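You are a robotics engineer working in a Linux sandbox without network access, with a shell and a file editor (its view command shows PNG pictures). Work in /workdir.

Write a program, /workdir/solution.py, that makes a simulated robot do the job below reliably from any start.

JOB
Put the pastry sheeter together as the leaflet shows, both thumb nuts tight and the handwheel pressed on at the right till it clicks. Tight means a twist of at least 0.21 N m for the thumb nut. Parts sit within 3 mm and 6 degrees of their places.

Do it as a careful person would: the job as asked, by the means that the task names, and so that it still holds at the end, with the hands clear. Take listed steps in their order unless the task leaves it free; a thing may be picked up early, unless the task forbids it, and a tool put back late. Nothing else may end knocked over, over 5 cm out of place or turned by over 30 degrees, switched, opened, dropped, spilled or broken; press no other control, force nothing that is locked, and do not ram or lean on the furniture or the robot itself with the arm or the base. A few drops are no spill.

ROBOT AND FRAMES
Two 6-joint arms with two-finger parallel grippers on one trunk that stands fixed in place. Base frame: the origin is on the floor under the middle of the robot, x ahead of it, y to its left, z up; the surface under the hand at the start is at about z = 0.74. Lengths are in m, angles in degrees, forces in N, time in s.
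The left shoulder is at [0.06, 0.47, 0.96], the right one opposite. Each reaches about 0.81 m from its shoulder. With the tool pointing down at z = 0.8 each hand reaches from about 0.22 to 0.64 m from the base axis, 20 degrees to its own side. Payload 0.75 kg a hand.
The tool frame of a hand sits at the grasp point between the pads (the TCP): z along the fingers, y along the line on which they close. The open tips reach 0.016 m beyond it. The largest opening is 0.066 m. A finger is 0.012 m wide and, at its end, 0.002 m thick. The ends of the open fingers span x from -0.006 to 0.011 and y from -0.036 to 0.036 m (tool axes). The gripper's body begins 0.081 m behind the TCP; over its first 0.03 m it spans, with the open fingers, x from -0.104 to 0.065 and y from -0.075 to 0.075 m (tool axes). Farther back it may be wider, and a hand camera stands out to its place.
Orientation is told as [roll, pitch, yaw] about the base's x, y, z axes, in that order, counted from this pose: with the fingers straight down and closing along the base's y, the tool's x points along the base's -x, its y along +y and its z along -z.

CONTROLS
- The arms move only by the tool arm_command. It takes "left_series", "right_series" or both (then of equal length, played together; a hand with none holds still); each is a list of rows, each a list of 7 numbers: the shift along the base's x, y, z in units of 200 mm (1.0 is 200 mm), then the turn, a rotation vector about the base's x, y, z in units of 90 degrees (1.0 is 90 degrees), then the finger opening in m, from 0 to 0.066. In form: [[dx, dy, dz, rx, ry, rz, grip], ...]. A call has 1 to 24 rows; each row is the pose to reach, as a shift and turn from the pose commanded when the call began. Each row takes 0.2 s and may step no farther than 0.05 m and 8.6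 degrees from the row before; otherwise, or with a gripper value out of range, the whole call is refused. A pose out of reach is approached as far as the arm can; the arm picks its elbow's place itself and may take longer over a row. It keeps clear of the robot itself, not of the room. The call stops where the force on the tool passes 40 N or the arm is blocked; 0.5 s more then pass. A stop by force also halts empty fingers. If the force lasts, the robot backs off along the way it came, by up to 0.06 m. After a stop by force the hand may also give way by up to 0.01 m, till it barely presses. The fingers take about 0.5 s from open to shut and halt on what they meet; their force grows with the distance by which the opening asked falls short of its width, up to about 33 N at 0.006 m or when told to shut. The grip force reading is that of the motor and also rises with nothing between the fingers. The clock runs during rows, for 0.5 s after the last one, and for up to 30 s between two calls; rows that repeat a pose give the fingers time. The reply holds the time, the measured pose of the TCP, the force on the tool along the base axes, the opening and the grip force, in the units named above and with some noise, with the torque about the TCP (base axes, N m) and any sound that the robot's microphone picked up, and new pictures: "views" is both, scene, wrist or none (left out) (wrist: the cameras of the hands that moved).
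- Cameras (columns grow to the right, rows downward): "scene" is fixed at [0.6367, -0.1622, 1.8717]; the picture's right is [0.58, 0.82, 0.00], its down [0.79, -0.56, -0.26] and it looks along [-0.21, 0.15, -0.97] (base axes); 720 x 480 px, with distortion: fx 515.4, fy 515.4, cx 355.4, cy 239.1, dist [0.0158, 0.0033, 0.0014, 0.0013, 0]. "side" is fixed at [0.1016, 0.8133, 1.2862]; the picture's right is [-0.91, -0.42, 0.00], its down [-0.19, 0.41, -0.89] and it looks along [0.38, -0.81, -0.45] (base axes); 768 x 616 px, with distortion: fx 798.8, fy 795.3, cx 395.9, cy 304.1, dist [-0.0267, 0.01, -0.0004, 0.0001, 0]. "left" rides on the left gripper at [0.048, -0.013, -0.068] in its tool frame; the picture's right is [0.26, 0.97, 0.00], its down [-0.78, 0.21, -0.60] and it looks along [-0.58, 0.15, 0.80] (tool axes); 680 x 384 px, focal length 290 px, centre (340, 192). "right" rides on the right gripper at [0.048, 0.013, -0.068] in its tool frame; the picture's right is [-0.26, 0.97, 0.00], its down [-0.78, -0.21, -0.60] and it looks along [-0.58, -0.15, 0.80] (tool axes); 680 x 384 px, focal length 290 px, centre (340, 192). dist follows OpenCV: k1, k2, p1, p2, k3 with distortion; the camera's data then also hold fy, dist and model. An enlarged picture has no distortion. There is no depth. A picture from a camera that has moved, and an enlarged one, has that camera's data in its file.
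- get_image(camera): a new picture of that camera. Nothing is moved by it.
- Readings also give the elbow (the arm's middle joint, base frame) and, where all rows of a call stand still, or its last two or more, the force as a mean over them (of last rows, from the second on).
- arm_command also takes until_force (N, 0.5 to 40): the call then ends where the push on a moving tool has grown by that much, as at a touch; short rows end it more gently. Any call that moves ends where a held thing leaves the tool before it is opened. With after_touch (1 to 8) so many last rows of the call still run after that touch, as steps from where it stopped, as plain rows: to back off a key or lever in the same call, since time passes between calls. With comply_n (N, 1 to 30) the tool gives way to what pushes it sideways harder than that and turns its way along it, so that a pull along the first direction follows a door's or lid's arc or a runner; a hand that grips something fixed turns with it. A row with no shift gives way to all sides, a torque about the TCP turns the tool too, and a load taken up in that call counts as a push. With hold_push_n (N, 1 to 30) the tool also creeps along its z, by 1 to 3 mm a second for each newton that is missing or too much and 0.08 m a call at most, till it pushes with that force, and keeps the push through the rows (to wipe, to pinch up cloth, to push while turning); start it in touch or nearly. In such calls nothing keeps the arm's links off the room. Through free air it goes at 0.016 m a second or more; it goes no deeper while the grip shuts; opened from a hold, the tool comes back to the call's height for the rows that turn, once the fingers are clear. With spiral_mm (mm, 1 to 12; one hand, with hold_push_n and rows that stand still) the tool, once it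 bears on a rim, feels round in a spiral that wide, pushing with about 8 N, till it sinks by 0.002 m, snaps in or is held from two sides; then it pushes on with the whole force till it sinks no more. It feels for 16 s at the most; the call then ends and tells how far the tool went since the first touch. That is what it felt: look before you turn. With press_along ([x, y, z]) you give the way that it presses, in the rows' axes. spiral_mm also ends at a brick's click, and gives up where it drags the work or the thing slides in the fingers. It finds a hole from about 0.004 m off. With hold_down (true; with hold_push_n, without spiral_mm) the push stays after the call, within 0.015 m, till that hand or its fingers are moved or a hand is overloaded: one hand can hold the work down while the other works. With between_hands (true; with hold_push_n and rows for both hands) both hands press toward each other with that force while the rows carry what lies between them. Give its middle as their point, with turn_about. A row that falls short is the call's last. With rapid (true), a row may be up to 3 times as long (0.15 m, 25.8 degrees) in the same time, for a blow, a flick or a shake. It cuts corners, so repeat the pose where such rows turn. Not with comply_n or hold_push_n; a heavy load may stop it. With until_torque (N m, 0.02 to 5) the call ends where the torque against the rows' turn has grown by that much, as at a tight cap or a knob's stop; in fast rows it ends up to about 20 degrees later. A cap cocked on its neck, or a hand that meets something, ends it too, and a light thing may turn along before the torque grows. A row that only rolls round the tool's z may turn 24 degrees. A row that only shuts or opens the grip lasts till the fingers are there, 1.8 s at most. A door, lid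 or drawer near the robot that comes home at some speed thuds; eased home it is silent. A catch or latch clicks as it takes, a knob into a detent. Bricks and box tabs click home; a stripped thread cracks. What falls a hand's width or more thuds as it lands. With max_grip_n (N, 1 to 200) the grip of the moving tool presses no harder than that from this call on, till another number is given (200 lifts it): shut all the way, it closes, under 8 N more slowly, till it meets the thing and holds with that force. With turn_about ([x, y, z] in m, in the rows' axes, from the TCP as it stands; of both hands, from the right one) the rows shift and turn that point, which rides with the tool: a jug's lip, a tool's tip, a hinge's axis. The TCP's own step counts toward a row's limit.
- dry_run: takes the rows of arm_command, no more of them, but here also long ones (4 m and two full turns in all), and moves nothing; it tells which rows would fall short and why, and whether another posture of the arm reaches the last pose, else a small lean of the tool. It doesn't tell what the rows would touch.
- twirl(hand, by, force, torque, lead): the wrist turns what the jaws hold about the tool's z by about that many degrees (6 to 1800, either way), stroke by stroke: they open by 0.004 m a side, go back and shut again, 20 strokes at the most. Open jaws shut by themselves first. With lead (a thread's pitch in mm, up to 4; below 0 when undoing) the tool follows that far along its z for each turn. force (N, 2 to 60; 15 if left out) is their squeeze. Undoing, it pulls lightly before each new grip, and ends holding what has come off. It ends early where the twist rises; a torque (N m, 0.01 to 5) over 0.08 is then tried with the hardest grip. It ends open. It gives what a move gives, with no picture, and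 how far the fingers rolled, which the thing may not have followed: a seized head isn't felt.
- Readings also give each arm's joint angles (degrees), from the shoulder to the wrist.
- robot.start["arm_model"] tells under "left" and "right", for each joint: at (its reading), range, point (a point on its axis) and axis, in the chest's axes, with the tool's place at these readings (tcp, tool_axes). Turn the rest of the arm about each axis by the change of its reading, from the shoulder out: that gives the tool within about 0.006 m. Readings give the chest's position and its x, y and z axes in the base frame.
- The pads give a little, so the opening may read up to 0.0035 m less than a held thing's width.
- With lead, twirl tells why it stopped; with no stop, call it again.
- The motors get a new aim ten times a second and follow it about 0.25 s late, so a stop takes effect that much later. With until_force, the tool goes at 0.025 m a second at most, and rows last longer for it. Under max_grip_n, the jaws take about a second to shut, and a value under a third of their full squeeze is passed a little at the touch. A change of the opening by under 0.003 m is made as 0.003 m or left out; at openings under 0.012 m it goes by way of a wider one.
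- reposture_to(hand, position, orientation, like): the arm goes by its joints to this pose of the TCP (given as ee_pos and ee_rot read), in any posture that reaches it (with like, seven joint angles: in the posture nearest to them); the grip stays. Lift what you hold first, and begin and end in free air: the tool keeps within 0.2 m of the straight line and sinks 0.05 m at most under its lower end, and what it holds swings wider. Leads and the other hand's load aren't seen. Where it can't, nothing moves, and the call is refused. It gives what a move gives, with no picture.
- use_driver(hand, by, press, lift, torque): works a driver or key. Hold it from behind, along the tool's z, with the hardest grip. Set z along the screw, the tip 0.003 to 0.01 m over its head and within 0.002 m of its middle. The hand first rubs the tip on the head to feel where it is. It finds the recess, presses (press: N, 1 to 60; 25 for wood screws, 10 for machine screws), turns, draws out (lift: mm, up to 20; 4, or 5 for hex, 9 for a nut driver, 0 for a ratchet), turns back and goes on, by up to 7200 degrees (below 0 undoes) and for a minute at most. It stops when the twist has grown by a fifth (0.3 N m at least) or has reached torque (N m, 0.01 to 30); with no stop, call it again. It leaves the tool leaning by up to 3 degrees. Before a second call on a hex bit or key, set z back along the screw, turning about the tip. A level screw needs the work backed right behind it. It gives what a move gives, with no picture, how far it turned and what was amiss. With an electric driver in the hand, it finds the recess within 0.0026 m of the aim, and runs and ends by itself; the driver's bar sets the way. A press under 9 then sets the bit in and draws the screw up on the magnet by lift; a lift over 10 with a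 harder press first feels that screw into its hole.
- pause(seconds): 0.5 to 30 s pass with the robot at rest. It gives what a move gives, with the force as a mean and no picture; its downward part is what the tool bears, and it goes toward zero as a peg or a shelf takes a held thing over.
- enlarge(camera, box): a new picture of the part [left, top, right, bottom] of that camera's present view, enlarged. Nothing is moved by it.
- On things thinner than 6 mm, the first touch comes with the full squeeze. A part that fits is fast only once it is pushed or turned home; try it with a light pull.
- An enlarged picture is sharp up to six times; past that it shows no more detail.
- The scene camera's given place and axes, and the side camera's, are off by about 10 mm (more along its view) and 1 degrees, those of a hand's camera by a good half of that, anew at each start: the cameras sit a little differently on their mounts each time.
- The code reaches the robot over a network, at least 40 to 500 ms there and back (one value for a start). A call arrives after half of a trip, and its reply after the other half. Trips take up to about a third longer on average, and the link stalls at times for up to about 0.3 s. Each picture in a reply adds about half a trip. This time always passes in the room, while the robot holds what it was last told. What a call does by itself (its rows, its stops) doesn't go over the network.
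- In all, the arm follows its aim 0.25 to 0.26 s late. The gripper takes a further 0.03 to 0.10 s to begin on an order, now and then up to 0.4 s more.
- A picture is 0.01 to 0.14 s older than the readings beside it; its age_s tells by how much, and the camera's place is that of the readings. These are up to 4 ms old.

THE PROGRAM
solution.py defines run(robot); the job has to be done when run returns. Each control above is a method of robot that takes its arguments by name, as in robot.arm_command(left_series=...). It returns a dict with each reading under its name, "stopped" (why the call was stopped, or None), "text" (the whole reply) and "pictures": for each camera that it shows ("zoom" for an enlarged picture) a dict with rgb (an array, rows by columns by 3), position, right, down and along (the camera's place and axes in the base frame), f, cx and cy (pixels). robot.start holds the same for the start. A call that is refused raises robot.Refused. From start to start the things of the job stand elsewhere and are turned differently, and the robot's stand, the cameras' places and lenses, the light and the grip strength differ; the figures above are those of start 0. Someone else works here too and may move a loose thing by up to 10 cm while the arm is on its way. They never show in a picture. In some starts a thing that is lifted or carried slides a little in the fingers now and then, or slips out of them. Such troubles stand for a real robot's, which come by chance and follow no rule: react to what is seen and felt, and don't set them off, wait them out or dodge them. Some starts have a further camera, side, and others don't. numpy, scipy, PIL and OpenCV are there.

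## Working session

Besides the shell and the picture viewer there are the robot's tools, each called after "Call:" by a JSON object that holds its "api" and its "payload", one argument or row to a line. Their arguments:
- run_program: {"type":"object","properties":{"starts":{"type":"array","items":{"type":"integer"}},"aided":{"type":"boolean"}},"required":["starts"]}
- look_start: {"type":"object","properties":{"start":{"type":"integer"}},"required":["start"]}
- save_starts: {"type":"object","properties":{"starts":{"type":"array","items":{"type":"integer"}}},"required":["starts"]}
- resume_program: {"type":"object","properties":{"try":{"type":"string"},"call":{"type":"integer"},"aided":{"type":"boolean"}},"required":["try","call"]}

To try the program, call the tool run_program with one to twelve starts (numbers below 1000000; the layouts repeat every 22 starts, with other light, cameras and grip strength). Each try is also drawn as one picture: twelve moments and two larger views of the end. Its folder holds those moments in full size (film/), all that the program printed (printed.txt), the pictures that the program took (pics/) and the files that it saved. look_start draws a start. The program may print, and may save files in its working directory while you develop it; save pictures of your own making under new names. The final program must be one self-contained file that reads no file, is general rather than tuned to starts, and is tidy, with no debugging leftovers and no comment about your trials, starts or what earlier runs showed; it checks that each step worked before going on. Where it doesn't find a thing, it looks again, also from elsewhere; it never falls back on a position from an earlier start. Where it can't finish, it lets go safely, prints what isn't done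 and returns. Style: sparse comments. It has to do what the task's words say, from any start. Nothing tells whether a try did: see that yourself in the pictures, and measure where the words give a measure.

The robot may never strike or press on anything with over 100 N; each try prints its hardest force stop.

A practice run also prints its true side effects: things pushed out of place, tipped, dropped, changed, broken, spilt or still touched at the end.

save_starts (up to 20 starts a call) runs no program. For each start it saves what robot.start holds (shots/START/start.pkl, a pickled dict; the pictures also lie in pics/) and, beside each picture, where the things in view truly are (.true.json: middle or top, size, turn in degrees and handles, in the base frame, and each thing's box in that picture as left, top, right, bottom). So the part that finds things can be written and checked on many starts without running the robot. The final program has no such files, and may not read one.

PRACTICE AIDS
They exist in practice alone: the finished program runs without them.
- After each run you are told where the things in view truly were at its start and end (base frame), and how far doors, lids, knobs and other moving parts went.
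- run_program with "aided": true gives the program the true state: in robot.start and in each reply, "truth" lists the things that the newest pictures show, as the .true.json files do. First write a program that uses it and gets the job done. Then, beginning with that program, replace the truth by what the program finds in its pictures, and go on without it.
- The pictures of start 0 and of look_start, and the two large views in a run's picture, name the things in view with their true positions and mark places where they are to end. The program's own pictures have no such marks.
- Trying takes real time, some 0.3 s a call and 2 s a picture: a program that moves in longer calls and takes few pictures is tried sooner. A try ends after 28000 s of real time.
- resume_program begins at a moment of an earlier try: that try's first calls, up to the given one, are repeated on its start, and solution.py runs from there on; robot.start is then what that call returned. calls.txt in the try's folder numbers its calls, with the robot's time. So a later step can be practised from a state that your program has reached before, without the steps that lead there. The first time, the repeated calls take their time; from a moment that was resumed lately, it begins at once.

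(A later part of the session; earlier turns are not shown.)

```bash
cd /workdir; cat src/85_plan.py src/80_cell.py
```

```text
# ---------------------------------------------------------------- choosing grasps

HOVER, REGRASP = 0.045, 7.0
CRAMPED = [np.inf, 5, 1.2, 0.2, 0]


def backed_off(tools):
    """Tool poses drawn back from a grasp, half along the fingers and half upwards."""
    tools = np.array(tools)
    tools[..., :3, 3] += HOVER * unit(Z - tools[..., :3, 2])
    return tools


def room(terrain, T, width):
    """How cramped the open hand is at T and on its way there, and the opening that suits."""
    out = backed_off(T)[:3, 3] - T[:3, 3]
    best = np.inf, 0
    for spare, penalty in ((13 * MM, 0), (6 * MM, 0.7)):
        opening = min(width + spare, WIDE)
        if best[0] > penalty:
            hand = apply(T, hand_points(opening))
            level = terrain.clearance(np.vstack([hand, hand[::2] + 0.25 * out, hand[1::2] + 0.6 * out]))
            if level and terrain.clearance(hand[::2] + out) > 2:
                best = min(best, (CRAMPED[level] + penalty, opening))
    return best


class Station:
    """A pose of a part, and what it costs each arm to hold it there by each grasp.

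    The costs leave out the obstacles until refine has been called."""

    def __init__(self, T, turns, grasps, arms, seat=None, askew=0.8):
        self.grasps, self.arms, self.seat, self.exact = grasps, arms, seat, False
        poses = T @ turns
        tools = poses[:, None] @ np.array([g.T for g in grasps])
        twin, self.index = np.nonzero((tools[..., 2, 2] < -0.25) & (np.abs(tools[..., 2, 1]) < askew))
        tools = tools[twin, self.index]
        floor = 0 if T[2, 3] > 0 and beyond_mat(T[:3, 3])[0] < -0.05 else BENCH
        above = (tools[:, 2, :3] @ HAND_CORNERS.T).min(1) + tools[:, 2, 3] > floor
        self.poses, self.tools, self.index = poses[twin[above]], tools[above], self.index[above]
        stops = [self.tools, backed_off(self.tools)]
        if seat:
            stops[1] = pose(-seat.way * (seat.gates[0] + 0.02)) @ self.tools
        self.strain = np.full((len(arms), len(self.tools)), np.inf)
        if len(self.tools):
            lean = (np.arccos(np.clip(-self.tools[:, 2, 2], -1, 1)) / (45 * DEG)) ** 2
            for i, arm in enumerate(arms):
                self.strain[i] = arm.postures(np.vstack(stops))[1].reshape(len(stops), -1).max(0)
            self.strain = self.strain * (1 if seat else 0.6) + 0.4 * lean + (seat.awkwardness(self.poses) if seat else 0)
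        self.openings, self.releases = np.zeros((2, len(self.tools)))
        self._tabulate()

    def _tabulate(self):
        self.costs = np.full((len(self.arms), len(self.grasps)), np.inf)
        for costs, strain in zip(self.costs, self.strain):
            np.minimum.at(costs, self.index, strain)

    def refine(self, terrain, failures=()):
        for arm, tool in failures:
            alike = np.abs(np.einsum('nij,ij->nj', self.tools[:, :3, 1:3], tool[:3, 1:3])).min(1)
            self.strain[self.arms.index(arm)] += 3 * alike ** 12
        rises = np.unique(np.array([0.1, 0.5, 1]) * self.seat.drop) if self.seat else [0]
        for k in np.flatnonzero(np.isfinite(self.strain).any(0)):
            best = np.inf
            for rise in rises:
                if best > 100 * rise:
                    T = moved(self.tools[k], -self.seat.way * rise) if rise else self.tools[k]
                    cost, opening = room(terrain, T, self.grasps[self.index[k]].width)
                    if cost + 100 * rise < best:
                        best, self.openings[k], self.releases[k] = cost + 100 * rise, opening, rise
            for strain, arm in zip(self.strain, self.arms):
                strain[k] += best if terrain.clearance(arm.forearm(self.tools[k])) == 4 else np.inf
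        self.exact = True
        self._tabulate()
        return self

    def hold(self, arm, grasp):
        k = np.where(self.index == grasp, self.strain[arm], np.inf).argmin()
        return Hold(self.poses[k], self.tools[k], self.openings[k], self.releases[k], self.seat)


class Hold:
    """Where a part is taken or left, how wide the fingers open there, and how early they let go."""

    def __init__(self, T, tool, opening, release, seat):
        self.T, self.tool, self.opening, self.release, self.seat = T, tool, opening, release, seat


class Move:
    def __init__(self, arm, grasp, start, end, cost):
        self.arm, self.grasp, self.start, self.end, self.cost = arm, grasp, start, end, cost


def set_down_poses(place, part):
    """Poses in which the part can be left on free stretches of the mat, where both arms get near."""
    kind, cell = part.kind, 5
    free = Terrain(place.bodies(part) + [LEAFLET]).heights[1, ::cell, ::cell] < 0
    spare = cv2.distanceTransform(free.astype(np.uint8), cv2.DIST_L2, 5) * cell * MM
    xy = (np.mgrid[:free.shape[0], :free.shape[1]].transpose(1, 2, 0) * cell + CORNER) * MM
    inside = np.minimum(xy - np.array([MAT_X[0], MAT_Y[0]]) * MM, np.array([MAT_X[1], MAT_Y[1]]) * MM - xy).min(-1)
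    spare[inside < (0.006 if kind.small else -0.02)] = 0
    far = np.array([norm(xy - arm.shoulder[:2], axis=-1) for arm in place.arms])
    rests = kind.rests[:3] if kind.small else kind.rests[:1] if part.T[2, 2] > 0.5 else kind.rests[::2]
    for heading in [h for rest in rests for h in kind.headings(rest, 12)]:
        foot = np.zeros((61, 61), np.uint8)
        foot[tuple(np.round(apply(heading, kind.skin)[:, :2] / (cell * MM)).astype(int).T + 30)] = 1
        gap = np.minimum(cv2.erode(spare, foot), 0.045)
        vacant = (gap > 0.009) & (inside > 0.02)
        for rating, count, apart in ((far.max(0) - 2 * gap, 7, 0.035), (np.abs(far - 0.5).min(0) - 3 * gap, 4, 0.12)):
            for _ in range(count):
                if vacant.any():
                    spot = xy[vacant][rating[vacant].argmin()]
                    vacant &= norm(xy - spot, axis=-1) > apart
                    yield pose([*spot, 0]) @ heading


def plan(place, part, seat, holder=None):
    """The next move that brings the part towards its seat, by way of the mat if need be.

    With a holder the part is in that arm's hand already."""
    kind, arms, terrain = part.kind, place.arms, place.terrain(part)
    grasps = kind.grasps + ([Grasp(inv(holder.load.T), holder.width, 0)] if holder else [])
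    grip = np.array([g.cost for g in grasps])
    goal = Station(seat.T, seat.turns, grasps, arms, seat).refine(terrain)
    if holder:
        start, first = None, np.full(goal.costs.shape, np.inf)
        first[arms.index(holder), -1] = 0
    else:
        start = Station(part.T, kind.twins, grasps, arms).refine(terrain, part.failures)
        first = start.costs + grip
    spots = []
    if (first + goal.costs).min() > first.min() + (grip + goal.costs).min() + REGRASP and np.isfinite(first).any():
        spots = [Station(T, kind.twins, grasps, arms, askew=0.2) for T in set_down_poses(place, part)]
    while True:
        tables = np.array([s.costs for s in spots] + [np.full(first.shape, np.inf)])
        to_go, lying = [goal.costs], []
        for _ in range(3):
            lying.append((tables + grip + to_go[-1]).min((1, 2)) + REGRASP)
            to_go.append(np.minimum(to_go[-1], (tables + lying[-1][:, None, None]).min(0)))
        total = first + to_go[-1]
        if np.isinf(total.min()):
            raise Trouble(f'no grasp takes the {kind.name} to its place')
        arm, grasp = held = np.unravel_index(total.argmin(), total.shape)
        route = []
        for k in (2, 1, 0):
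            if to_go[k + 1][held] < to_go[k][held]:
                spot = (tables[:, held[0], held[1]] + lying[k]).argmin()
                route.append(spots[spot])
                held = np.unravel_index((tables[spot] + grip + to_go[k]).argmin(), total.shape)
        if all(s.exact for s in route):
            move = Move(arms[arm], grasps[grasp], start and start.hold(arm, grasp), (route + [goal])[0].hold(arm, grasp), total.min())
            log(f' plan {seat.label}: {move.arm.side} g{grasp} w{move.grasp.width/MM:.0f} cost {move.cost:.1f} via {len(route)}', #DBG
                'tilt', [round(np.degrees(np.arccos(-(h.T @ move.grasp.T)[2, 2]))) for h in (move.start, move.end) if h], #DBG
                f'open {move.end.opening/MM:.0f} rel {move.end.release/MM:.0f}', tell(move.end.T) if route else '') #DBG
            return move
        for spot in route:
            if not spot.exact:
                spot.refine(terrain)


def widest_stroke(place, nut, seat):
    """The arm and its tool poses that turn a seated nut farthest clockwise, leaning least."""
    terrain, best = place.terrain(nut), (-np.inf, None, None)
    for arm, tilt in itertools.product(place.arms, range(-60, 66, 5)):
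        arm.fix = np.eye(4)
        grasp = at(0, 0, 12.5, turn(Y * tilt * DEG) @ DOWN) @ at(-3, 0, -10)
        tools = np.array([seat.T @ inv(spin) @ grasp for spin in spins(Z, 48)] * 2)
        q, cost = arm.postures(tools)
        cost = np.maximum(cost, arm.postures(pose(0.03 * Z) @ tools)[1])
        for k in np.flatnonzero(cost[:48] < 4):
            if terrain.clearance(apply(tools[k], hand_points(0.042))) < 2 or terrain.clearance(arm.forearm(tools[k])) < 4:
                cost[k::48] = np.inf
        for first, count in itertools.product(range(48), range(4, 12)):
            run = slice(first, first + count)
            pace = np.abs(np.diff(q[run], axis=0)).max() / (7.5 * DEG)
            if cost[run].max() < 4 and pace < 2.5:
                rating = 4 * np.log(count) - cost[run].max() - pace - (tilt / 40) ** 2 - (tilt < 0)
                best = max(best, (rating, arm, tools[run]), key=lambda b: b[0])
    if best[1] is None:
        raise Trouble(f'no hand can turn the {seat.label}')
    log(f' stroke {best[1].side} {best[0]:.1f} n {len(best[2])} tilt', round(np.degrees(np.arccos(-best[2][0][2, 2]))), 'cam up', best[2][0][2, 0] > 0) #DBG
    return best[1:]


# ---------------------------------------------------------------- the workplace

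def around(place, extent):
    return place + np.array(list(itertools.product((-extent, extent), (-extent, extent), (-0.015, 0.02))))


class Workplace:
    """The two arms and what is known of the things on the bench."""

    def __init__(self, robot):
        self.robot, self.kinds, self.parts = robot, make_kinds(), []
        self.seats = make_seats(self.kinds)
        self.scene, self.trunk, self.arms = None, None, []

    def set_up(self):
        for name in ('scene', 'side', 'left', 'right'):
            picture = self.robot.start['pictures'].get(name)
            world = picture and find_mat(Shot(camera_pose(picture), [View(picture)]))
            if world is not None:
                break
        else:
            raise Trouble('the mat is not in sight')
        self.scene = inv(world) @ camera_pose(self.robot.start['pictures']['scene'])
        self.trunk = Body(TRUNK, inv(world), 'trunk')
        self.arms = [Arm(self.robot, side, inv(world)) for side in ('left', 'right')]
        for arm in self.arms:
            arm.synchronise()
        for arm in self.arms:
            self.calibrate(arm)
            self.trunk.T = arm.model.base
            self.park(arm)

    def fixtures(self):
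        return [FRAME, HOLDERS] + [p for p in self.parts if p.seat]

    def bodies(self, *without):
        return [b for b in [FRAME, HOLDERS] + self.parts if b not in without]

    def terrain(self, *without):
        return Terrain(self.bodies(*without) + [MAT, LEAFLET, self.trunk])

    def park(self, arm):
        if not arm.parked:
            arm.travel(arm.PARKED, self.terrain())

    def take_turn(self, arm):
        for other in self.arms:
            if other is not arm:
                self.park(other)

    def viewpoints(self, arm, target, distances, floor, count=1500):
        """Readings at which the hand's camera looks at target past the fingers, well above the level floor."""
        rng = np.random.default_rng(len(arm.model.sightings))
        sight = Rotation.from_euler('zyz', rng.uniform([-180, 0, -180], [180, 58, 180], (count, 3)), True).as_matrix()
        seen_at = np.column_stack([rng.uniform(-0.35, 0.35, count), rng.uniform(-0.38, -0.22, count), np.ones(count)])
        cameras = np.tile(np.eye(4), (count, 1, 1))
        cameras[:, :3, :3] = sight @ DOWN @ Rotation.from_rotvec(np.cross(unit(seen_at), Z)).as_matrix()
        cameras[:, :3, 3] = target + sight[:, :, 2] * rng.uniform(*distances, (count, 1))
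        tools = cameras @ inv(arm.model.mount)
        arm.fix = np.eye(4)
        q, cost = arm.postures(tools)
        terrain, found = self.terrain(), []
        for i in np.argsort(cost)[:min(np.isfinite(cost).sum(), 120)]:
            points = arm.outline(tools[i], WIDE)[::4]
            if points[:, 2].min() > floor and terrain.headroom(points)[-1] > 0.025:
                found.append((q[i], cost[i], cameras[i]))
        return found

    def calibrate(self, arm):
        """Looks at the sheeter's frame from many postures, each time from the least known."""
        landmarks, middle = [FRAME, MAT], 0.07 * Z
        corners = np.array(list(itertools.product((-0.1, 0.1), (-0.11, 0.11), (0, 0.15))))
        for _ in range(14):
            known = len(arm.model.sightings)
            if known >= 7:
                return
            views = self.viewpoints(arm, middle, (0.24, 0.42), 0.24 if known < 2 else 0.19)
            if not views:
                break
            if known < 2:
                views.sort(key=lambda v: v[1] + norm(v[0] - arm.q))
                q = next(v[0] for v in views if norm(v[0] - arm.q) > 0.3)
            else:
                q = max(views, key=lambda v: np.linalg.slogdet(arm.model.doubt(v[0]))[1] - 0.3 * v[1])[0]
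            self.take_turn(arm)
            arm.travel(q, self.terrain())
            arm.sight(arm.shoot(*[corners] * (known > 1)), landmarks, [FRAME], fresh=known < 4)
        if len(arm.model.sightings) < 4:
            raise Trouble(f'the {arm.side} hand does not see the sheeter')

    def missing(self, kind):
        return sum(s.kind is kind for s in self.seats) - sum(p.kind is kind for p in self.parts)

    def overview(self):
        """A shot of the whole bench from the fixed camera, with the arms out of the way."""
        self.take_turn(None)
        shot = Shot(self.scene, [View(self.robot.get_image(camera='scene')['pictures']['scene'])])
        locate_scene(shot, self.bodies())
        shot.views += close_up(self.robot, 'scene', shot, apply(FRAME.T, FRAME.shape.vertices))
        located = fit(shot, [shot], [FRAME, MAT], self.bodies(), 3 * MM, stiffness(0.02, 1 * DEG))
        log(f'overview {located.score:.2f}') #DBG
        keep('overview', shot, [FRAME, MAT], self.bodies()) #DBG
        self.scene = shot.T
        return shot

    def closer(self, shot, camera, points):
        return Shot(shot.T, shot.views[:1] + close_up(self.robot, camera, shot, points), shot.riders)

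    def examine(self, shot, camera, kinds, place, radius, without=None):
        """Takes a closer picture of a place and names the part there, or returns None."""
        closer = self.closer(shot, camera, around(place, max(kind.shape.radius for kind in kinds) + radius))
        found = [identify(closer, kind, place, radius, self.bodies(without)) for kind in kinds]
        _, merit, part = max(found, key=lambda f: f[0])
        keep('examine', closer, [part] if part else [], self.bodies(without)) #DBG
        log(f' examine {camera}', (place / MM).round(), [(k.name, round(float(f[1]), 2)) for k, f in zip(kinds, found)], part and tell(part.T)) #DBG
        return part if merit > 0.5 else None

    def hunt(self, shot, camera, kinds):
        """Adds the missing parts of these kinds that the shot shows."""
        for kind in sorted(kinds, key=lambda k: (k.holder is None, -k.shape.radius)):
            if self.missing(kind) and kind.holder is not None:
                part = Part(kind, kind.holder.copy())
                if self.confirm(self.closer(shot, camera, apply(part.T, part.shape.vertices)), part, 3 * MM) > 0.4:
                    self.parts.append(part)
            tried = []
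            while self.missing(kind) and len(tried) < 5:
                places = (p for p, _ in patches(shot, kind, self.bodies())
                          if all(norm(p - t) > kind.shape.radius * 0.6 for t in tried))
                place = next(places, None)
                if place is None:
                    break
                tried.append(place)
                alike = [k for k in self.kinds.values() if self.missing(k) and k.small and k.colour == kind.colour]
                part = self.examine(shot, camera, alike if kind.small else [kind], place, 0.016 if kind.small else 0.05)
                if part:
                    self.parts.append(part)

    def confirm(self, shot, part, reach):
        """Fits a part that should be about where it was, and returns the merit of that."""
        others = self.bodies(part)
        located = fit(part, [shot], [part], others, reach, resting(part, reach, 4 * DEG), gap=4)
        merit = located.score * tint(shot, part, others)
        log(f' confirm {part.name} {located.score:.2f} {merit:.2f} n {located.count}', tell(part.T)) #DBG
        keep('confirm', shot, [part], others) #DBG
        return merit
```

```bash
cd /workdir; cat src/40_parts.py src/50_terrain.py
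```

```text
# ---------------------------------------------------------------- the kit

SIDES = (-1, 1)
BENCH = -15 * MM
MAT_X, MAT_Y = (-207, 138), (-428, 428)


def at(x, y, z, R=None):
    return pose(np.array([x, y, z]) * MM, R)


def spins(axis, count):
    return [pose(R=turn(axis * 2 * np.pi * k / count)) for k in range(count)]


def frame_shape():
    s = Shape().box((-85, 85), (-100, 100), (3, 15), 1.7)
    for i, j in itertools.product(SIDES, SIDES):
        s.lathe((62 * i, 78 * j, 0), Z, [(15, 7), (75.1, 7)])
        s.lathe((62 * i, 78 * j, 0), Z, [(75.1, 3.5), (84, 3.5), (87, 1.2)], rings=[0])
        s.prism(1, (78.1 * j, 91.9 * j), [(12.1 * i, 15), (29.9 * i, 15), (29.9 * i, 134.9),
                                          (13.8 * i, 134.9), (12.1 * i, 131.7)])
        s.box((23.8 * i, 27.1 * i), (30.2 * j, 59.8 * j), (15, 20.7))
    for j in SIDES:
        s.box((-12.1, 12.1), (78.1 * j, 91.9 * j), (15, 40))
        s.lathe((-21 * j, 85 * j, 0), Z, [(134.9, 3.85), (153.6, 3.85), (155.1, 2.9)], rings=[0, 2])
        s.box((-33.4, -29.9), (73.1 * j, 80.5 * j), (90, 130))
        s.box((-42.3, -38.4), (73.1 * j, 84.4 * j), (90, 124))
        s.box((-38.4, -29.9), (80.5 * j, 84.4 * j), (90, 126))
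        s.box((-38.4, -33.4), (73.1 * j, 80.5 * j), (90, 94))
    return s.done()


def holder_shape():
    s = Shape()
    for i, j in itertools.product(SIDES, SIDES):
        for x in (10, 90):
            s.solid(list(itertools.product((x + 6.5 * i, x + 10.5 * i), (287 + 83 * j, 293 + 83 * j), (0, 26))))
        s.solid(list(itertools.product((-170 + 2 * i, -170 + 6 * i), (55 * j - 6, 55 * j + 6), (0, 13))))
        s.solid(list(itertools.product((-168, -127), (-190 + 8 * j, -190 + 12 * j), (0, 15))))
        s.solid(list(itertools.product((-147.5 + 24 * i, -147.5 + 34 * i), (-198, -182), (0, 10))))
    for y in (-300, -375):
        s.solid(list(itertools.product((-163, -157), (y - 3, y + 3), (0, 9))))
    s.solid(list(itertools.product((-100, -49), (205, 375), (0, 7.5))))
    return s.done()


def block_shape(height, notch=None):
    s = Shape(0.35)
    solid = notch or height
    for ends, w in (((-10.35, -7.5), 16.95), ((-7.5, 7.5), 11.5), ((7.5, 10.35), 16.95)):
        s.prism(1, ends, [(x * i, z) for i in SIDES for x, z in ((w - 1.7, 0), (w, 2.3), (w, solid))])
        for i in SIDES if notch else ():
            s.prism(1, ends, [(6.5 * i, notch), (w * i, notch), (w * i, height),
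                              (8.35 * i, height), (6.5 * i, height - 3.1)])
    return s.done()


def roller_shape(spline):
    s = Shape().lathe((0, 0, 0), Y, [(-73.4, 16.8), (-71.5, 19), (71.5, 19), (73.4, 16.8)])
    for j in SIDES:
        s.lathe((0, 0, 0), Y * j, [(73.4, 5.95), (99.9, 5.95)])
    if spline:
        s.lathe((0, 0, 0), -Y, [(99.9, 4.2), (112, 4.2), (116, 2.5)], rings=[2])
    return s.done()


def table_shape():
    s = Shape().box((-27.9, 27.9), (-65.9, 65.9), (10, 12.5))
    for i in SIDES:
        s.box((-27.9, 27.9), (63.4 * i, 65.9 * i), (12.5, 23))
        s.box((24.6 * i, 27 * i), (-60.4, 60.4), (0, 10))
        s.box((-11.8, 11.8), (65.9 * i, 88.8 * i), (10, 12.5)).ring((0, 78 * i, 12.5), Z, 4.3)
    return s.done()


def pan_shape():
    s = Shape()
    s.solid(list(itertools.product((-19.8, 19.8), (-72.4, 72.4), (0, 2))))
    for i in SIDES:
        s.box((19.8 * i, 22.4 * i), (-71.5, 71.5), (0, 16), 0.2)
        s.box((-19, 19), (72.4 * i, 74.8 * i), (0, 16), 0.2)
    return s.done()


def bridge_shape():
    s = Shape().box((-30, 30), (-96, 96), (0, 5.8)).box((-7, 7), (-34.8, 34.8), (5.8, 27.7), 2.8)
    return s.ring((-21, 85, 5.8), Z, 4.55).ring((21, -85, 5.8), Z, 4.55).done()


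def nut_shape():
    s = Shape(0.35, 0.45).lathe((0, 0, 0), Z, [(0, 8), (6, 8)])
    s.lathe((0, 0, 0), Z, [(6, 13.9), (6.6, 14.4), (17.4, 14.4), (18, 13.9)], rings=[0, 3])
    return s.ring((0, 0, 18), Z, 4.25).ring((0, 0, 0), Z, 4.8).done()


def wheel_shape():
    s = Shape().lathe((0, 0, 0), Y, [(-7, 35), (-4, 38), (4, 38), (7, 35)])
    s.lathe((0, 0, 0), Y, [(7, 11), (15, 11)], rings=[1])
    s.lathe((31, 0, 0), Y, [(-32, 3.7), (-28, 5.8), (-20, 5.8), (-7, 3.5)], rings=[0])
    s.ring((0, 7, 0), Y, 29).ring((0, -7, 0), Y, 29).ring((0, -7.1, 0), Y, 11)
    return s.ring((0, 15, 0), Y, 5.95).done()


FRAME = Body(frame_shape(), pose(), 'frame')
MAT = Body(Shape(2).box(MAT_X, MAT_Y, (-15, 0), 2).done(), pose(), 'mat')
HOLDERS = Body(holder_shape(), pose(), 'holders', 1.5 * MM)
LEAFLET = Body(Shape().prism(1, (-340, 260), [(168, -15), (340, -15), (340, 225), (262, 225)]).done(), pose(), 'leaflet')
TRUNK = Shape().box((-50, 166), (-650, 650), (600, 818)).done()


class Kind:
    """A kind of part. twins leave it looking the same; downs are the ways it can lie."""

    def __init__(self, name, colour, shape, twins, downs, holder=None, weight=0.1):
        self.name, self.colour, self.shape, self.twins = name, colour, shape, np.array(twins)
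        self.holder, self.weight = holder, weight
        self.skin = skin(shape.corners, 2.5 * MM)
        self.small, self.long = shape.radius < 0.035, shape.radius > 0.07
        self.ends = np.outer(SIDES, Y) * shape.high[:, 1].max() * self.long
        self.rests = []
        for down in downs:
            R = swing(unit(down), -Z)
            low = (shape.vertices @ R.T)[:, 2].min()
            self.rests.append(pose(-R @ shape.centre * [1, 1, 0] - low * Z, R))
        self.grasps = []

    def likeness(self, A, B):
        """The twin of pose A that is turned least from B, and that angle."""
        twins = A @ self.twins
        cosines = (np.einsum('nij,ij->n', twins[:, :3, :3], B[:3, :3]) - 1) / 2
        return twins[cosines.argmax()], np.arccos(min(cosines.max(), 1))

    def slant(self, A, B):
        """The angle between two poses, leaving out a round part's turn about its axis."""
        if len(self.twins) < 24:
            return self.likeness(A, B)[1]
        axis = unit(turn_vector(self.twins[2, :3, :3]))
        return np.arcsin(min(norm(np.cross(A[:3, :3] @ axis, B[:3, :3] @ axis)), 1))

    def headings(self, rest, count):
        """The rest turned about the vertical in count steps, without those that look the same."""
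        poses = []
        for spin in spins(Z, count):
            if not poses or self.likeness(spin @ rest, poses[0])[1] > np.pi / count:
                poses.append(spin @ rest)
            else:
                break
        return poses

    def pinch(self, closing, width, places, tilts, depth=0.0, cost=0.0, down=-Z):
        """Adds grasps whose fingertips reach depth past one of the places."""
        for point, tilt, flip in itertools.product(places, tilts, SIDES):
            y, z = closing * flip, turn(closing * tilt * DEG) @ down
            x = np.cross(y, z)
            T = at(*(np.array(point) + (depth - 16) * z - 3 * x), np.column_stack([x, y, z]))
            points = hand_points((width + 5) * MM)
            if self.shape.distance(apply(T, np.vstack([points, points[::2] - 0.012 * Z]))).min() > 0.8 * MM:
                self.grasps.append(Grasp(T, width * MM, cost + 15 * norm(np.array(point) * MM - self.shape.centre)))
        return self


class Part(Body):
    def __init__(self, kind, T):
        super().__init__(kind.shape, T, kind.name)
        self.kind, self.seat, self.failures, self.score = kind, None, [], 0


class Grasp:
    def __init__(self, T, width, cost):
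        self.T, self.width, self.cost = T, width, cost


def make_kinds():
    around, leaning, halves = range(-180, 180, 15), range(-60, 61, 15), spins(Z, 2)
    kinds = []
    for name, colour, height, notch, levels in (('lower bearing', 'warm', 26.7, 14.3, (9,)),
                                                ('gap block', 'green', 41, 28.5, (13, 22)),
                                                ('top block', 'black', 26.8, None, (11, 17))):
        block = Kind(name, colour, block_shape(height, notch), halves, (-Z, Y, X, Z))
        block.pinch(Y, 20.7, [(x, 0, z) for x in (-5, 0, 5) for z in levels], around)
        kinds.append(block.pinch(X, 33.9, [(0, 9, height * share) for share in (0.45, 0.7)], around, 3.5, cost=0.5))
    steel = Kind('steel roller', 'steel', roller_shape(True), spins(Y, 24), [-Z], at(10, 290, 22.6), 1.2)
    wood = Kind('wooden roller', 'warm', roller_shape(False),
                [a @ b for a in spins(Y, 24) for b in halves], [-Z], at(90, 290, 22.6), 0.8)
    for roller, ahead in ((steel, 12), (wood, 25)):
        places = [(0, y, 0) for y in (-ahead, 0, ahead)]
        kinds.append(roller.pinch(X, 37, places, leaning, 8).pinch(X, 37.5, places, leaning, 4, cost=1))
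    table = Kind('dough table', 'steel', table_shape(), halves, (-Z, Z, X), weight=0.35)
    table.pinch(X, 55.5, [(0, y, 8) for y in (0, -20, -40)], around, 2)
    for tilt in range(-60, 61, 10):
        table.pinch(Y, 2.5, [(x, -64.65, 14 + 5.2 * abs(np.sin(tilt * DEG))) for x in (-20, 0, 20)],
                    [tilt], cost=1)
    table.pinch(X, 23.6, [(0, -77, 11.2)], range(20, 66, 5), 3.5, cost=2)
    pan = Kind('flour pan', 'warm', pan_shape(), halves, (-Z, Z, X))
    pan.pinch(X, 44.8, [(0, y, 9) for y in (0, -15, -30, -45)], around, 2.5)
    pan.pinch(X, 2.6, [(21.1, y, 8) for y in (-30, 0, 30)], leaning, cost=1)
    guard = Kind('finger guard', 'warm', Shape().box((-1.55, 1.55), (-79.6, 79.6), (-22.5, 22.5), 0.5).done(),
                 [a @ b for a in spins(Y, 2) for b in halves], [X], at(-170, 0, 22.5))
    guard.pinch(X, 3.1, [(0, y, z) for y in (0, -12, -24, -36, -46) for z in (4, 10)], leaning)
    # The hand's camera has to see one end of the guard.
    guard.grasps = [g for g in guard.grasps if apply(inv(g.T), guard.ends - 0.01 * Z)[:, 0].max() < 0.037]
    bridge = Kind('bridge plate', 'steel', bridge_shape(), halves, [-Z], at(-74.5, 290, 8.5), 0.8)
    bridge.pinch(X, 14, [(0, y, 13) for y in (0, -14)], leaning)
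    nut = Kind('thumb nut', 'warm', nut_shape(), spins(Z, 24), (-Z, X, Z))
    nut.pinch(Y, 28.5, [(0, 0, 12)], range(-70, 71, 10), 3.5)
    nut.pinch(Y, 28.5, [(0, 0, 9)], range(-180, 180, 10), 3, cost=0.5)
    wheel = Kind('handwheel', 'warm', wheel_shape(), [pose()], [(0, 1, -0.33), (-0.38, -1, 0)],
                 at(-147.6, -190, 38.2), 0.4)
    for tilt in around:
        wheel.pinch(Y, 14, [turn(Y * tilt * DEG) @ Z * 31], [tilt], 2)
    return {kind.name: kind for kind in kinds + [table, pan, guard, bridge, nut, wheel]}


class Seat:
    """A place in the sheeter.

    A part goes in along way, meets guides at the distances gates before the end and may slide
    the last drop. lean points to a guide that is taller than the one opposite."""

    def __init__(self, kind, label, T, gates, drop=0.0, way=-Z, turns=None, lean=0 * X):
        self.kind, self.label, self.T = kind, label, T
        self.gates, self.drop, self.way, self.lean = np.atleast_1d(gates) * MM, drop * MM, way, lean * MM
        self.turns = kind.twins if turns is None else np.array(turns)

    def awkwardness(self, poses):
        """The cost of letting the part go in poses that lean away from the seat's."""
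        axis = self.T[:3, :3].T @ self.way
        upright = self.kind.holder is None
        return upright * (np.arccos(np.minimum(poses[:, :3, :3] @ axis @ self.way, 1)) / (7 * DEG)) ** 2


def make_seats(kinds):
    def pair(name, z, entry, drop):
        return [Seat(kinds[name], f'{side} {name}', at(0, 85 * j, z), entry, drop)
                for side, j in (('left', 1), ('right', -1))]

    def single(name, T, *rest, **more):
        return Seat(kinds[name], name, T, *rest, **more)

    rocked = [moved(pose(), np.r_[0, 0, 0, Y * a * DEG], np.sign(a) * 22.4 * MM * X) for a in (0, -7, 7, -14, 14)]
    return [single('flour pan', at(0, 0, 15), (120, 6), turns=[r @ t for r in rocked for t in spins(Z, 2)]),
            *pair('lower bearing', 40, 95, 18),
            single('steel roller', at(0, 0, 60.3), 25, 6),
            *pair('gap block', 66.7, 68, 18),
            single('wooden roller', at(0, 0, 101.2), 25, 6),
            *pair('top block', 107.7, 27, 12),
            Seat(kinds['dough table'], 'back dough table', at(62, 0, 65.1), 12, 6),
            Seat(kinds['dough table'], 'front dough table', at(-62, 0, 65.1), 12, 6),
            single('finger guard', at(-35.9, 0, 116.5), 30, 12, lean=X),
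            single('bridge plate', at(0, 0, 135), 20, 6),
            Seat(kinds['thumb nut'], 'left thumb nut', at(-21, 85, 140.8), 14.3),
            Seat(kinds['thumb nut'], 'right thumb nut', at(21, -85, 140.8), 14.3),
            single('handwheel', at(0, -115, 60.3), 16, 9, Y, spins(Y, 24))]


# ---------------------------------------------------------------- free space

MARGINS = np.array([1, 2.5, 5, 10]) * MM
CORNER, CELLS = np.array([-330, -760]), np.array([760, 1520])


def relief(body):
    """The body's heights on a millimetre grid, grown by each margin, and the grid's first cell."""
    key = body.T.tobytes()
    if body.relief is None or body.relief[0] != key:
        def cells(points, border):
            xy = apply(body.T, points)[:, :2] / MM - CORNER
            return [np.clip(v, 0, CELLS).astype(int) for v in (xy.min(0) - border, xy.max(0) + border + 1)]

        low, high = cells(body.shape.vertices, 12)
        height = np.full(np.maximum(high - low, 1), -1, np.float32)
        for planes, corners in zip(body.shape.planes, body.shape.corners):
            a, b = cells(corners, 1)
            n = planes[:, :3] @ body.T[:3, :3].T
            rise = np.where(np.abs(n[:, 2]) < 1e-5, 1e-5, n[:, 2])
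            xy = (np.mgrid[a[0]:b[0], a[1]:b[1]].transpose(1, 2, 0) + CORNER) * MM
            z = -(xy @ n[:, :2].T + planes[:, 3] - n @ body.T[:3, 3]) / rise
            top, bottom = z[..., rise > 0].min(-1), z[..., rise < 0].max(-1)
            patch = height[a[0] - low[0]:b[0] - low[0], a[1] - low[1]:b[1] - low[1]]
            np.maximum(patch, np.where(top >= bottom, top, -1), out=patch)
        grown = []
        for margin in MARGINS:
            r = np.arange(-int(margin / MM), int(margin / MM) + 1)
            disc = (np.hypot(*np.meshgrid(r, r)) <= margin / MM).astype(np.uint8)
            grown.append(cv2.dilate(height, disc) + np.float32(margin))
        body.relief = key, low, np.array(grown)[:, :high[0] - low[0], :high[1] - low[1]]
    return body.relief[1:]


class Terrain:
    """What stands on the bench, as seen from straight above."""

    def __init__(self, bodies):
        self.heights = np.empty((len(MARGINS), *CELLS), np.float32)
        self.heights[:] = (BENCH + MARGINS)[:, None, None]
        for body in bodies:
            (i, j), grown = relief(body)
            patch = self.heights[:, i:i + grown.shape[1], j:j + grown.shape[2]]
            np.maximum(patch, grown, out=patch)

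    def headroom(self, points):
        """For each margin, how far the lowest of the points is above the obstacles."""
        i, j = np.clip(points[..., :2] / MM - CORNER + 0.5, 0, CELLS - 1).astype(int).reshape(-1, 2).T
        return (points[..., 2].ravel() - self.heights[:, i, j]).min(1)

    def clearance(self, points):
        """The number of margins by which the points are clear."""
        return int((self.headroom(points) >= 0).sum())
```

```bash
cd /workdir; for r in 025_start9 025_start19; do echo == $r; grep -E "twists|inspect|TROUBLE|== | stroke [lr]" runs/$r/log.txt | cut -c1-200 | head -44; done
```

```text
== 025_start9
[ 123 c69 k31] == bridge plate
[ 187 c95 k39]  inspect bridge plate 0.85 n 406 [ 0.01 -0.46 -0.   -0.4  -0.05  0.41] sd [0.08 0.16 0.22 0.23 0.23 0.07]
[ 187 c95 k40] == left thumb nut
[ 258 c119 k45] == left thumb nut
[ 258 c119 k45]  stroke left 7.1 n 11 tilt 15 cam up False
[ 270 c126 k46]  inspect left thumb nut 0.64 n 365 [-0.52  1.73  9.37  2.54  0.97  1.88] sd [0.13 0.22 0.24 0.32 0.36 1.49]
[ 323 c143 k47]   twists [ 0.03  0.08  0.05  0.03 -0.    0.11  0.07  0.02  0.07  0.08  0.07  0.05] grip 0.2
[ 855 c200 k47]   twists [0.18 0.36 0.48 0.41 0.41 0.38 0.16 0.18 0.15 0.14 0.2  0.34] grip 0.1
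[ 908 c216 k47]   twists [0.14 0.32 0.5  0.48 0.4  0.33 0.26 0.22 0.14 0.1  0.17 0.33] grip 0.2
[ 912 c219 k48]  inspect left thumb nut 0.64 n 368 [-0.46  1.59  1.62  2.44  1.05 -0.48] sd [0.12 0.21 0.23 0.31 0.37 1.43]
[ 912 c219 k49] == right thumb nut
[ 981 c246 k54] == right thumb nut
[ 981 c246 k54]  stroke right 5.6 n 11 tilt 35 cam up False
[ 985 c249 k55]  inspect right thumb nut 0.67 n 416 [-1.06  1.08  8.83  0.18  2.58 -4.95] sd [0.2  0.09 0.15 0.28 0.22 1.47]
[1047 c268 k56]   twists [ 0.12  0.05  0.01  0.04  0.04 -0.   -0.    0.05  0.08  0.1   0.1   0.1 ] grip 0.0
[1665 c325 k56]   twists [0.3  0.45 0.5  0.49 0.38 0.3  0.24 0.14 0.12 0.16 0.26 0.48] grip 0.0
[1721 c341 k56]   twists [0.3  0.31 0.51 0.61 0.37 0.29 0.26 0.2  0.23 0.14 0.23 0.37] grip 0.2
[1724 c344 k57]  inspect right thumb nut 0.62 n 403 [-1.74  0.17  1.18 -0.01  2.49 -5.05] sd [0.22 0.1  0.17 0.29 0.24 1.54]
== 025_start19
[ 111 c69 k31] == bridge plate
[ 146 c86 k34] == bridge plate
[ 230 c133 k46]  inspect bridge plate 0.90 n 782 [ 0.54  0.42 -0.16 -0.11 -0.17  0.02] sd [0.04 0.17 0.08 0.05 0.08 0.05]
[ 230 c133 k47] == left thumb nut
[ 286 c156 k52] == left thumb nut
[ 286 c156 k52]  stroke left 4.3 n 10 tilt 40 cam up False
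[ 296 c162 k53]  inspect left thumb nut 0.68 n 416 [-1.1   2.61  9.25  2.06  1.35 -3.13] sd [0.1  0.19 0.14 0.22 0.28 1.52]
[ 342 c181 k54]   twists [0.1  0.08 0.04 0.04 0.05 0.01 0.06 0.09 0.13 0.13 0.14 0.14] grip 0.1
[ 967 c242 k54]   twists [0.19 0.23 0.3  0.45 0.49 0.53 0.41 0.33 0.41 0.32 0.28 0.27] grip 0.1
[1014 c258 k54]   twists [0.23 0.11 0.27 0.51 0.54 0.55 0.49 0.45 0.45 0.32 0.34 0.31] grip 0.0
[1017 c261 k55]  inspect left thumb nut 0.66 n 444 [-0.87  2.15  1.54  1.78  0.87 -2.77] sd [0.1  0.19 0.13 0.21 0.25 1.51]
[1023 c265 k57]  inspect left thumb nut 0.60 n 269 [-0.12  0.63  2.77  1.32  0.53  0.02] sd [0.18 0.16 0.39 0.53 0.58 2.  ]
[1023 c265 k58] TROUBLE the left thumb nut does not sit right
[1023 c265 k58] == left thumb nut
[1023 c265 k58]  stroke left 4.3 n 11 tilt 40 cam up False
[1030 c270 k59]  inspect left thumb nut 0.68 n 417 [-0.56  2.22  1.4   1.97  1.29 -3.93] sd [0.09 0.2  0.14 0.21 0.28 1.49]
[1079 c287 k60]   twists [0.26 0.2  0.31 0.42 0.54 0.68 0.49 0.45 0.41 0.37 0.37 0.33] grip 0.1
[1673 c344 k60]   twists [0.36 0.37 0.27 0.17 0.17 0.27 0.51 0.56 0.58 0.55 0.38 0.42] grip 0.0
[1719 c360 k60]   twists [0.41 0.36 0.3  0.23 0.15 0.21 0.41 0.56 0.59 0.52 0.45 0.46] grip 0.0
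[1722 c363 k61]  inspect left thumb nut 0.66 n 430 [-0.51  2.34  1.44  1.99  1.18  3.51] sd [0.1  0.2  0.14 0.2  0.28 1.49]
[1728 c367 k63]  inspect left thumb nut 0.60 n 295 [-0.87  1.15  2.88  2.07  2.62 -0.73] sd [0.16 0.18 0.43 0.49 0.53 1.25]
[1728 c367 k64] TROUBLE the left thumb nut does not sit right
[1728 c367 k64] == left thumb nut
[1728 c367 k64]  stroke left 4.3 n 10 tilt 40 cam up False
[1735 c372 k65]  inspect left thumb nut 0.66 n 438 [-0.96  2.34  1.76  1.81  1.25 -2.03] sd [0.1  0.2  0.14 0.22 0.26 1.52]
[1782 c389 k66]   twists [0.45 0.4  0.33 0.22 0.1  0.19 0.42 0.55 0.58 0.59 0.51 0.5 ] grip 0.0
[2378 c450 k66]   twists [0.57 0.41 0.34 0.31 0.22 0.26 0.27 0.41 0.56 0.68 0.58 0.56] grip 0.0
[2422 c466 k66]   twists [0.58 0.46 0.34 0.33 0.28 0.25 0.11 0.35 0.52 0.72 0.61 0.56] grip 0.3
[2426 c469 k67]  inspect left thumb nut 0.67 n 462 [-0.95  1.97  1.46  1.55  1.25 -2.54] sd [0.09 0.19 0.13 0.2  0.24 1.51]
[2431 c473 k69]  inspect left thumb nut 0.58 n 277 [-0.69  0.84  2.45  1.73  1.99  3.4 ] sd [0.18 0.18 0.36 0.52 0.52 1.5 ]
[2431 c473 k70] TROUBLE the left thumb nut does not sit right
[2431 c473 k70] == left thumb nut
[2431 c473 k70]  stroke left 4.3 n 10 tilt 40 cam up False
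[2438 c478 k71]  inspect left thumb nut 0.66 n 437 [-0.91  2.25  1.64  1.94  0.88 -1.66] sd [0.1  0.19 0.14 0.21 0.25 1.5 ]
[2486 c495 k72]   twists [0.57 0.44 0.37 0.32 0.24 0.22 0.16 0.33 0.51 0.59 0.56 0.49] grip 0.0
[3158 c556 k72]   twists [0.58 0.53 0.37 0.34 0.33 0.25 0.18 0.17 0.27 0.53 0.65 0.57] grip 0.1
[3221 c572 k72]   twists [0.6  0.46 0.43 0.43 0.3  0.24 0.27 0.22 0.36 0.54 0.7  0.58] grip 0.1
[3224 c575 k73]  inspect left thumb nut 0.67 n 453 [-0.86  2.17  1.55  1.75  1.01 -3.8 ] sd [0.1  0.19 0.13 0.21 0.25 1.52]
[3231 c579 k75]  inspect left thumb nut 0.58 n 305 [-0.72  1.17  3.18  2.51  2.35 -0.45] sd [0.17 0.16 0.34 0.5  0.56 1.16]
[3231 c579 k76] TROUBLE the left thumb nut does not sit right
[3231 c579 k76] == left thumb nut
[3231 c579 k76]  stroke left 4.3 n 10 tilt 40 cam up False
[3241 c584 k77]  inspect left thumb nut 0.66 n 431 [-0.88  2.43  1.63  2.09  0.92 -1.12] sd [0.1  0.19 0.14 0.21 0.26 1.5 ]
[3298 c603 k78]   twists [0.56 0.47 0.45 0.33 0.35 0.29 0.24 0.22 0.29 0.55 0.66 0.66] grip 0.2
```

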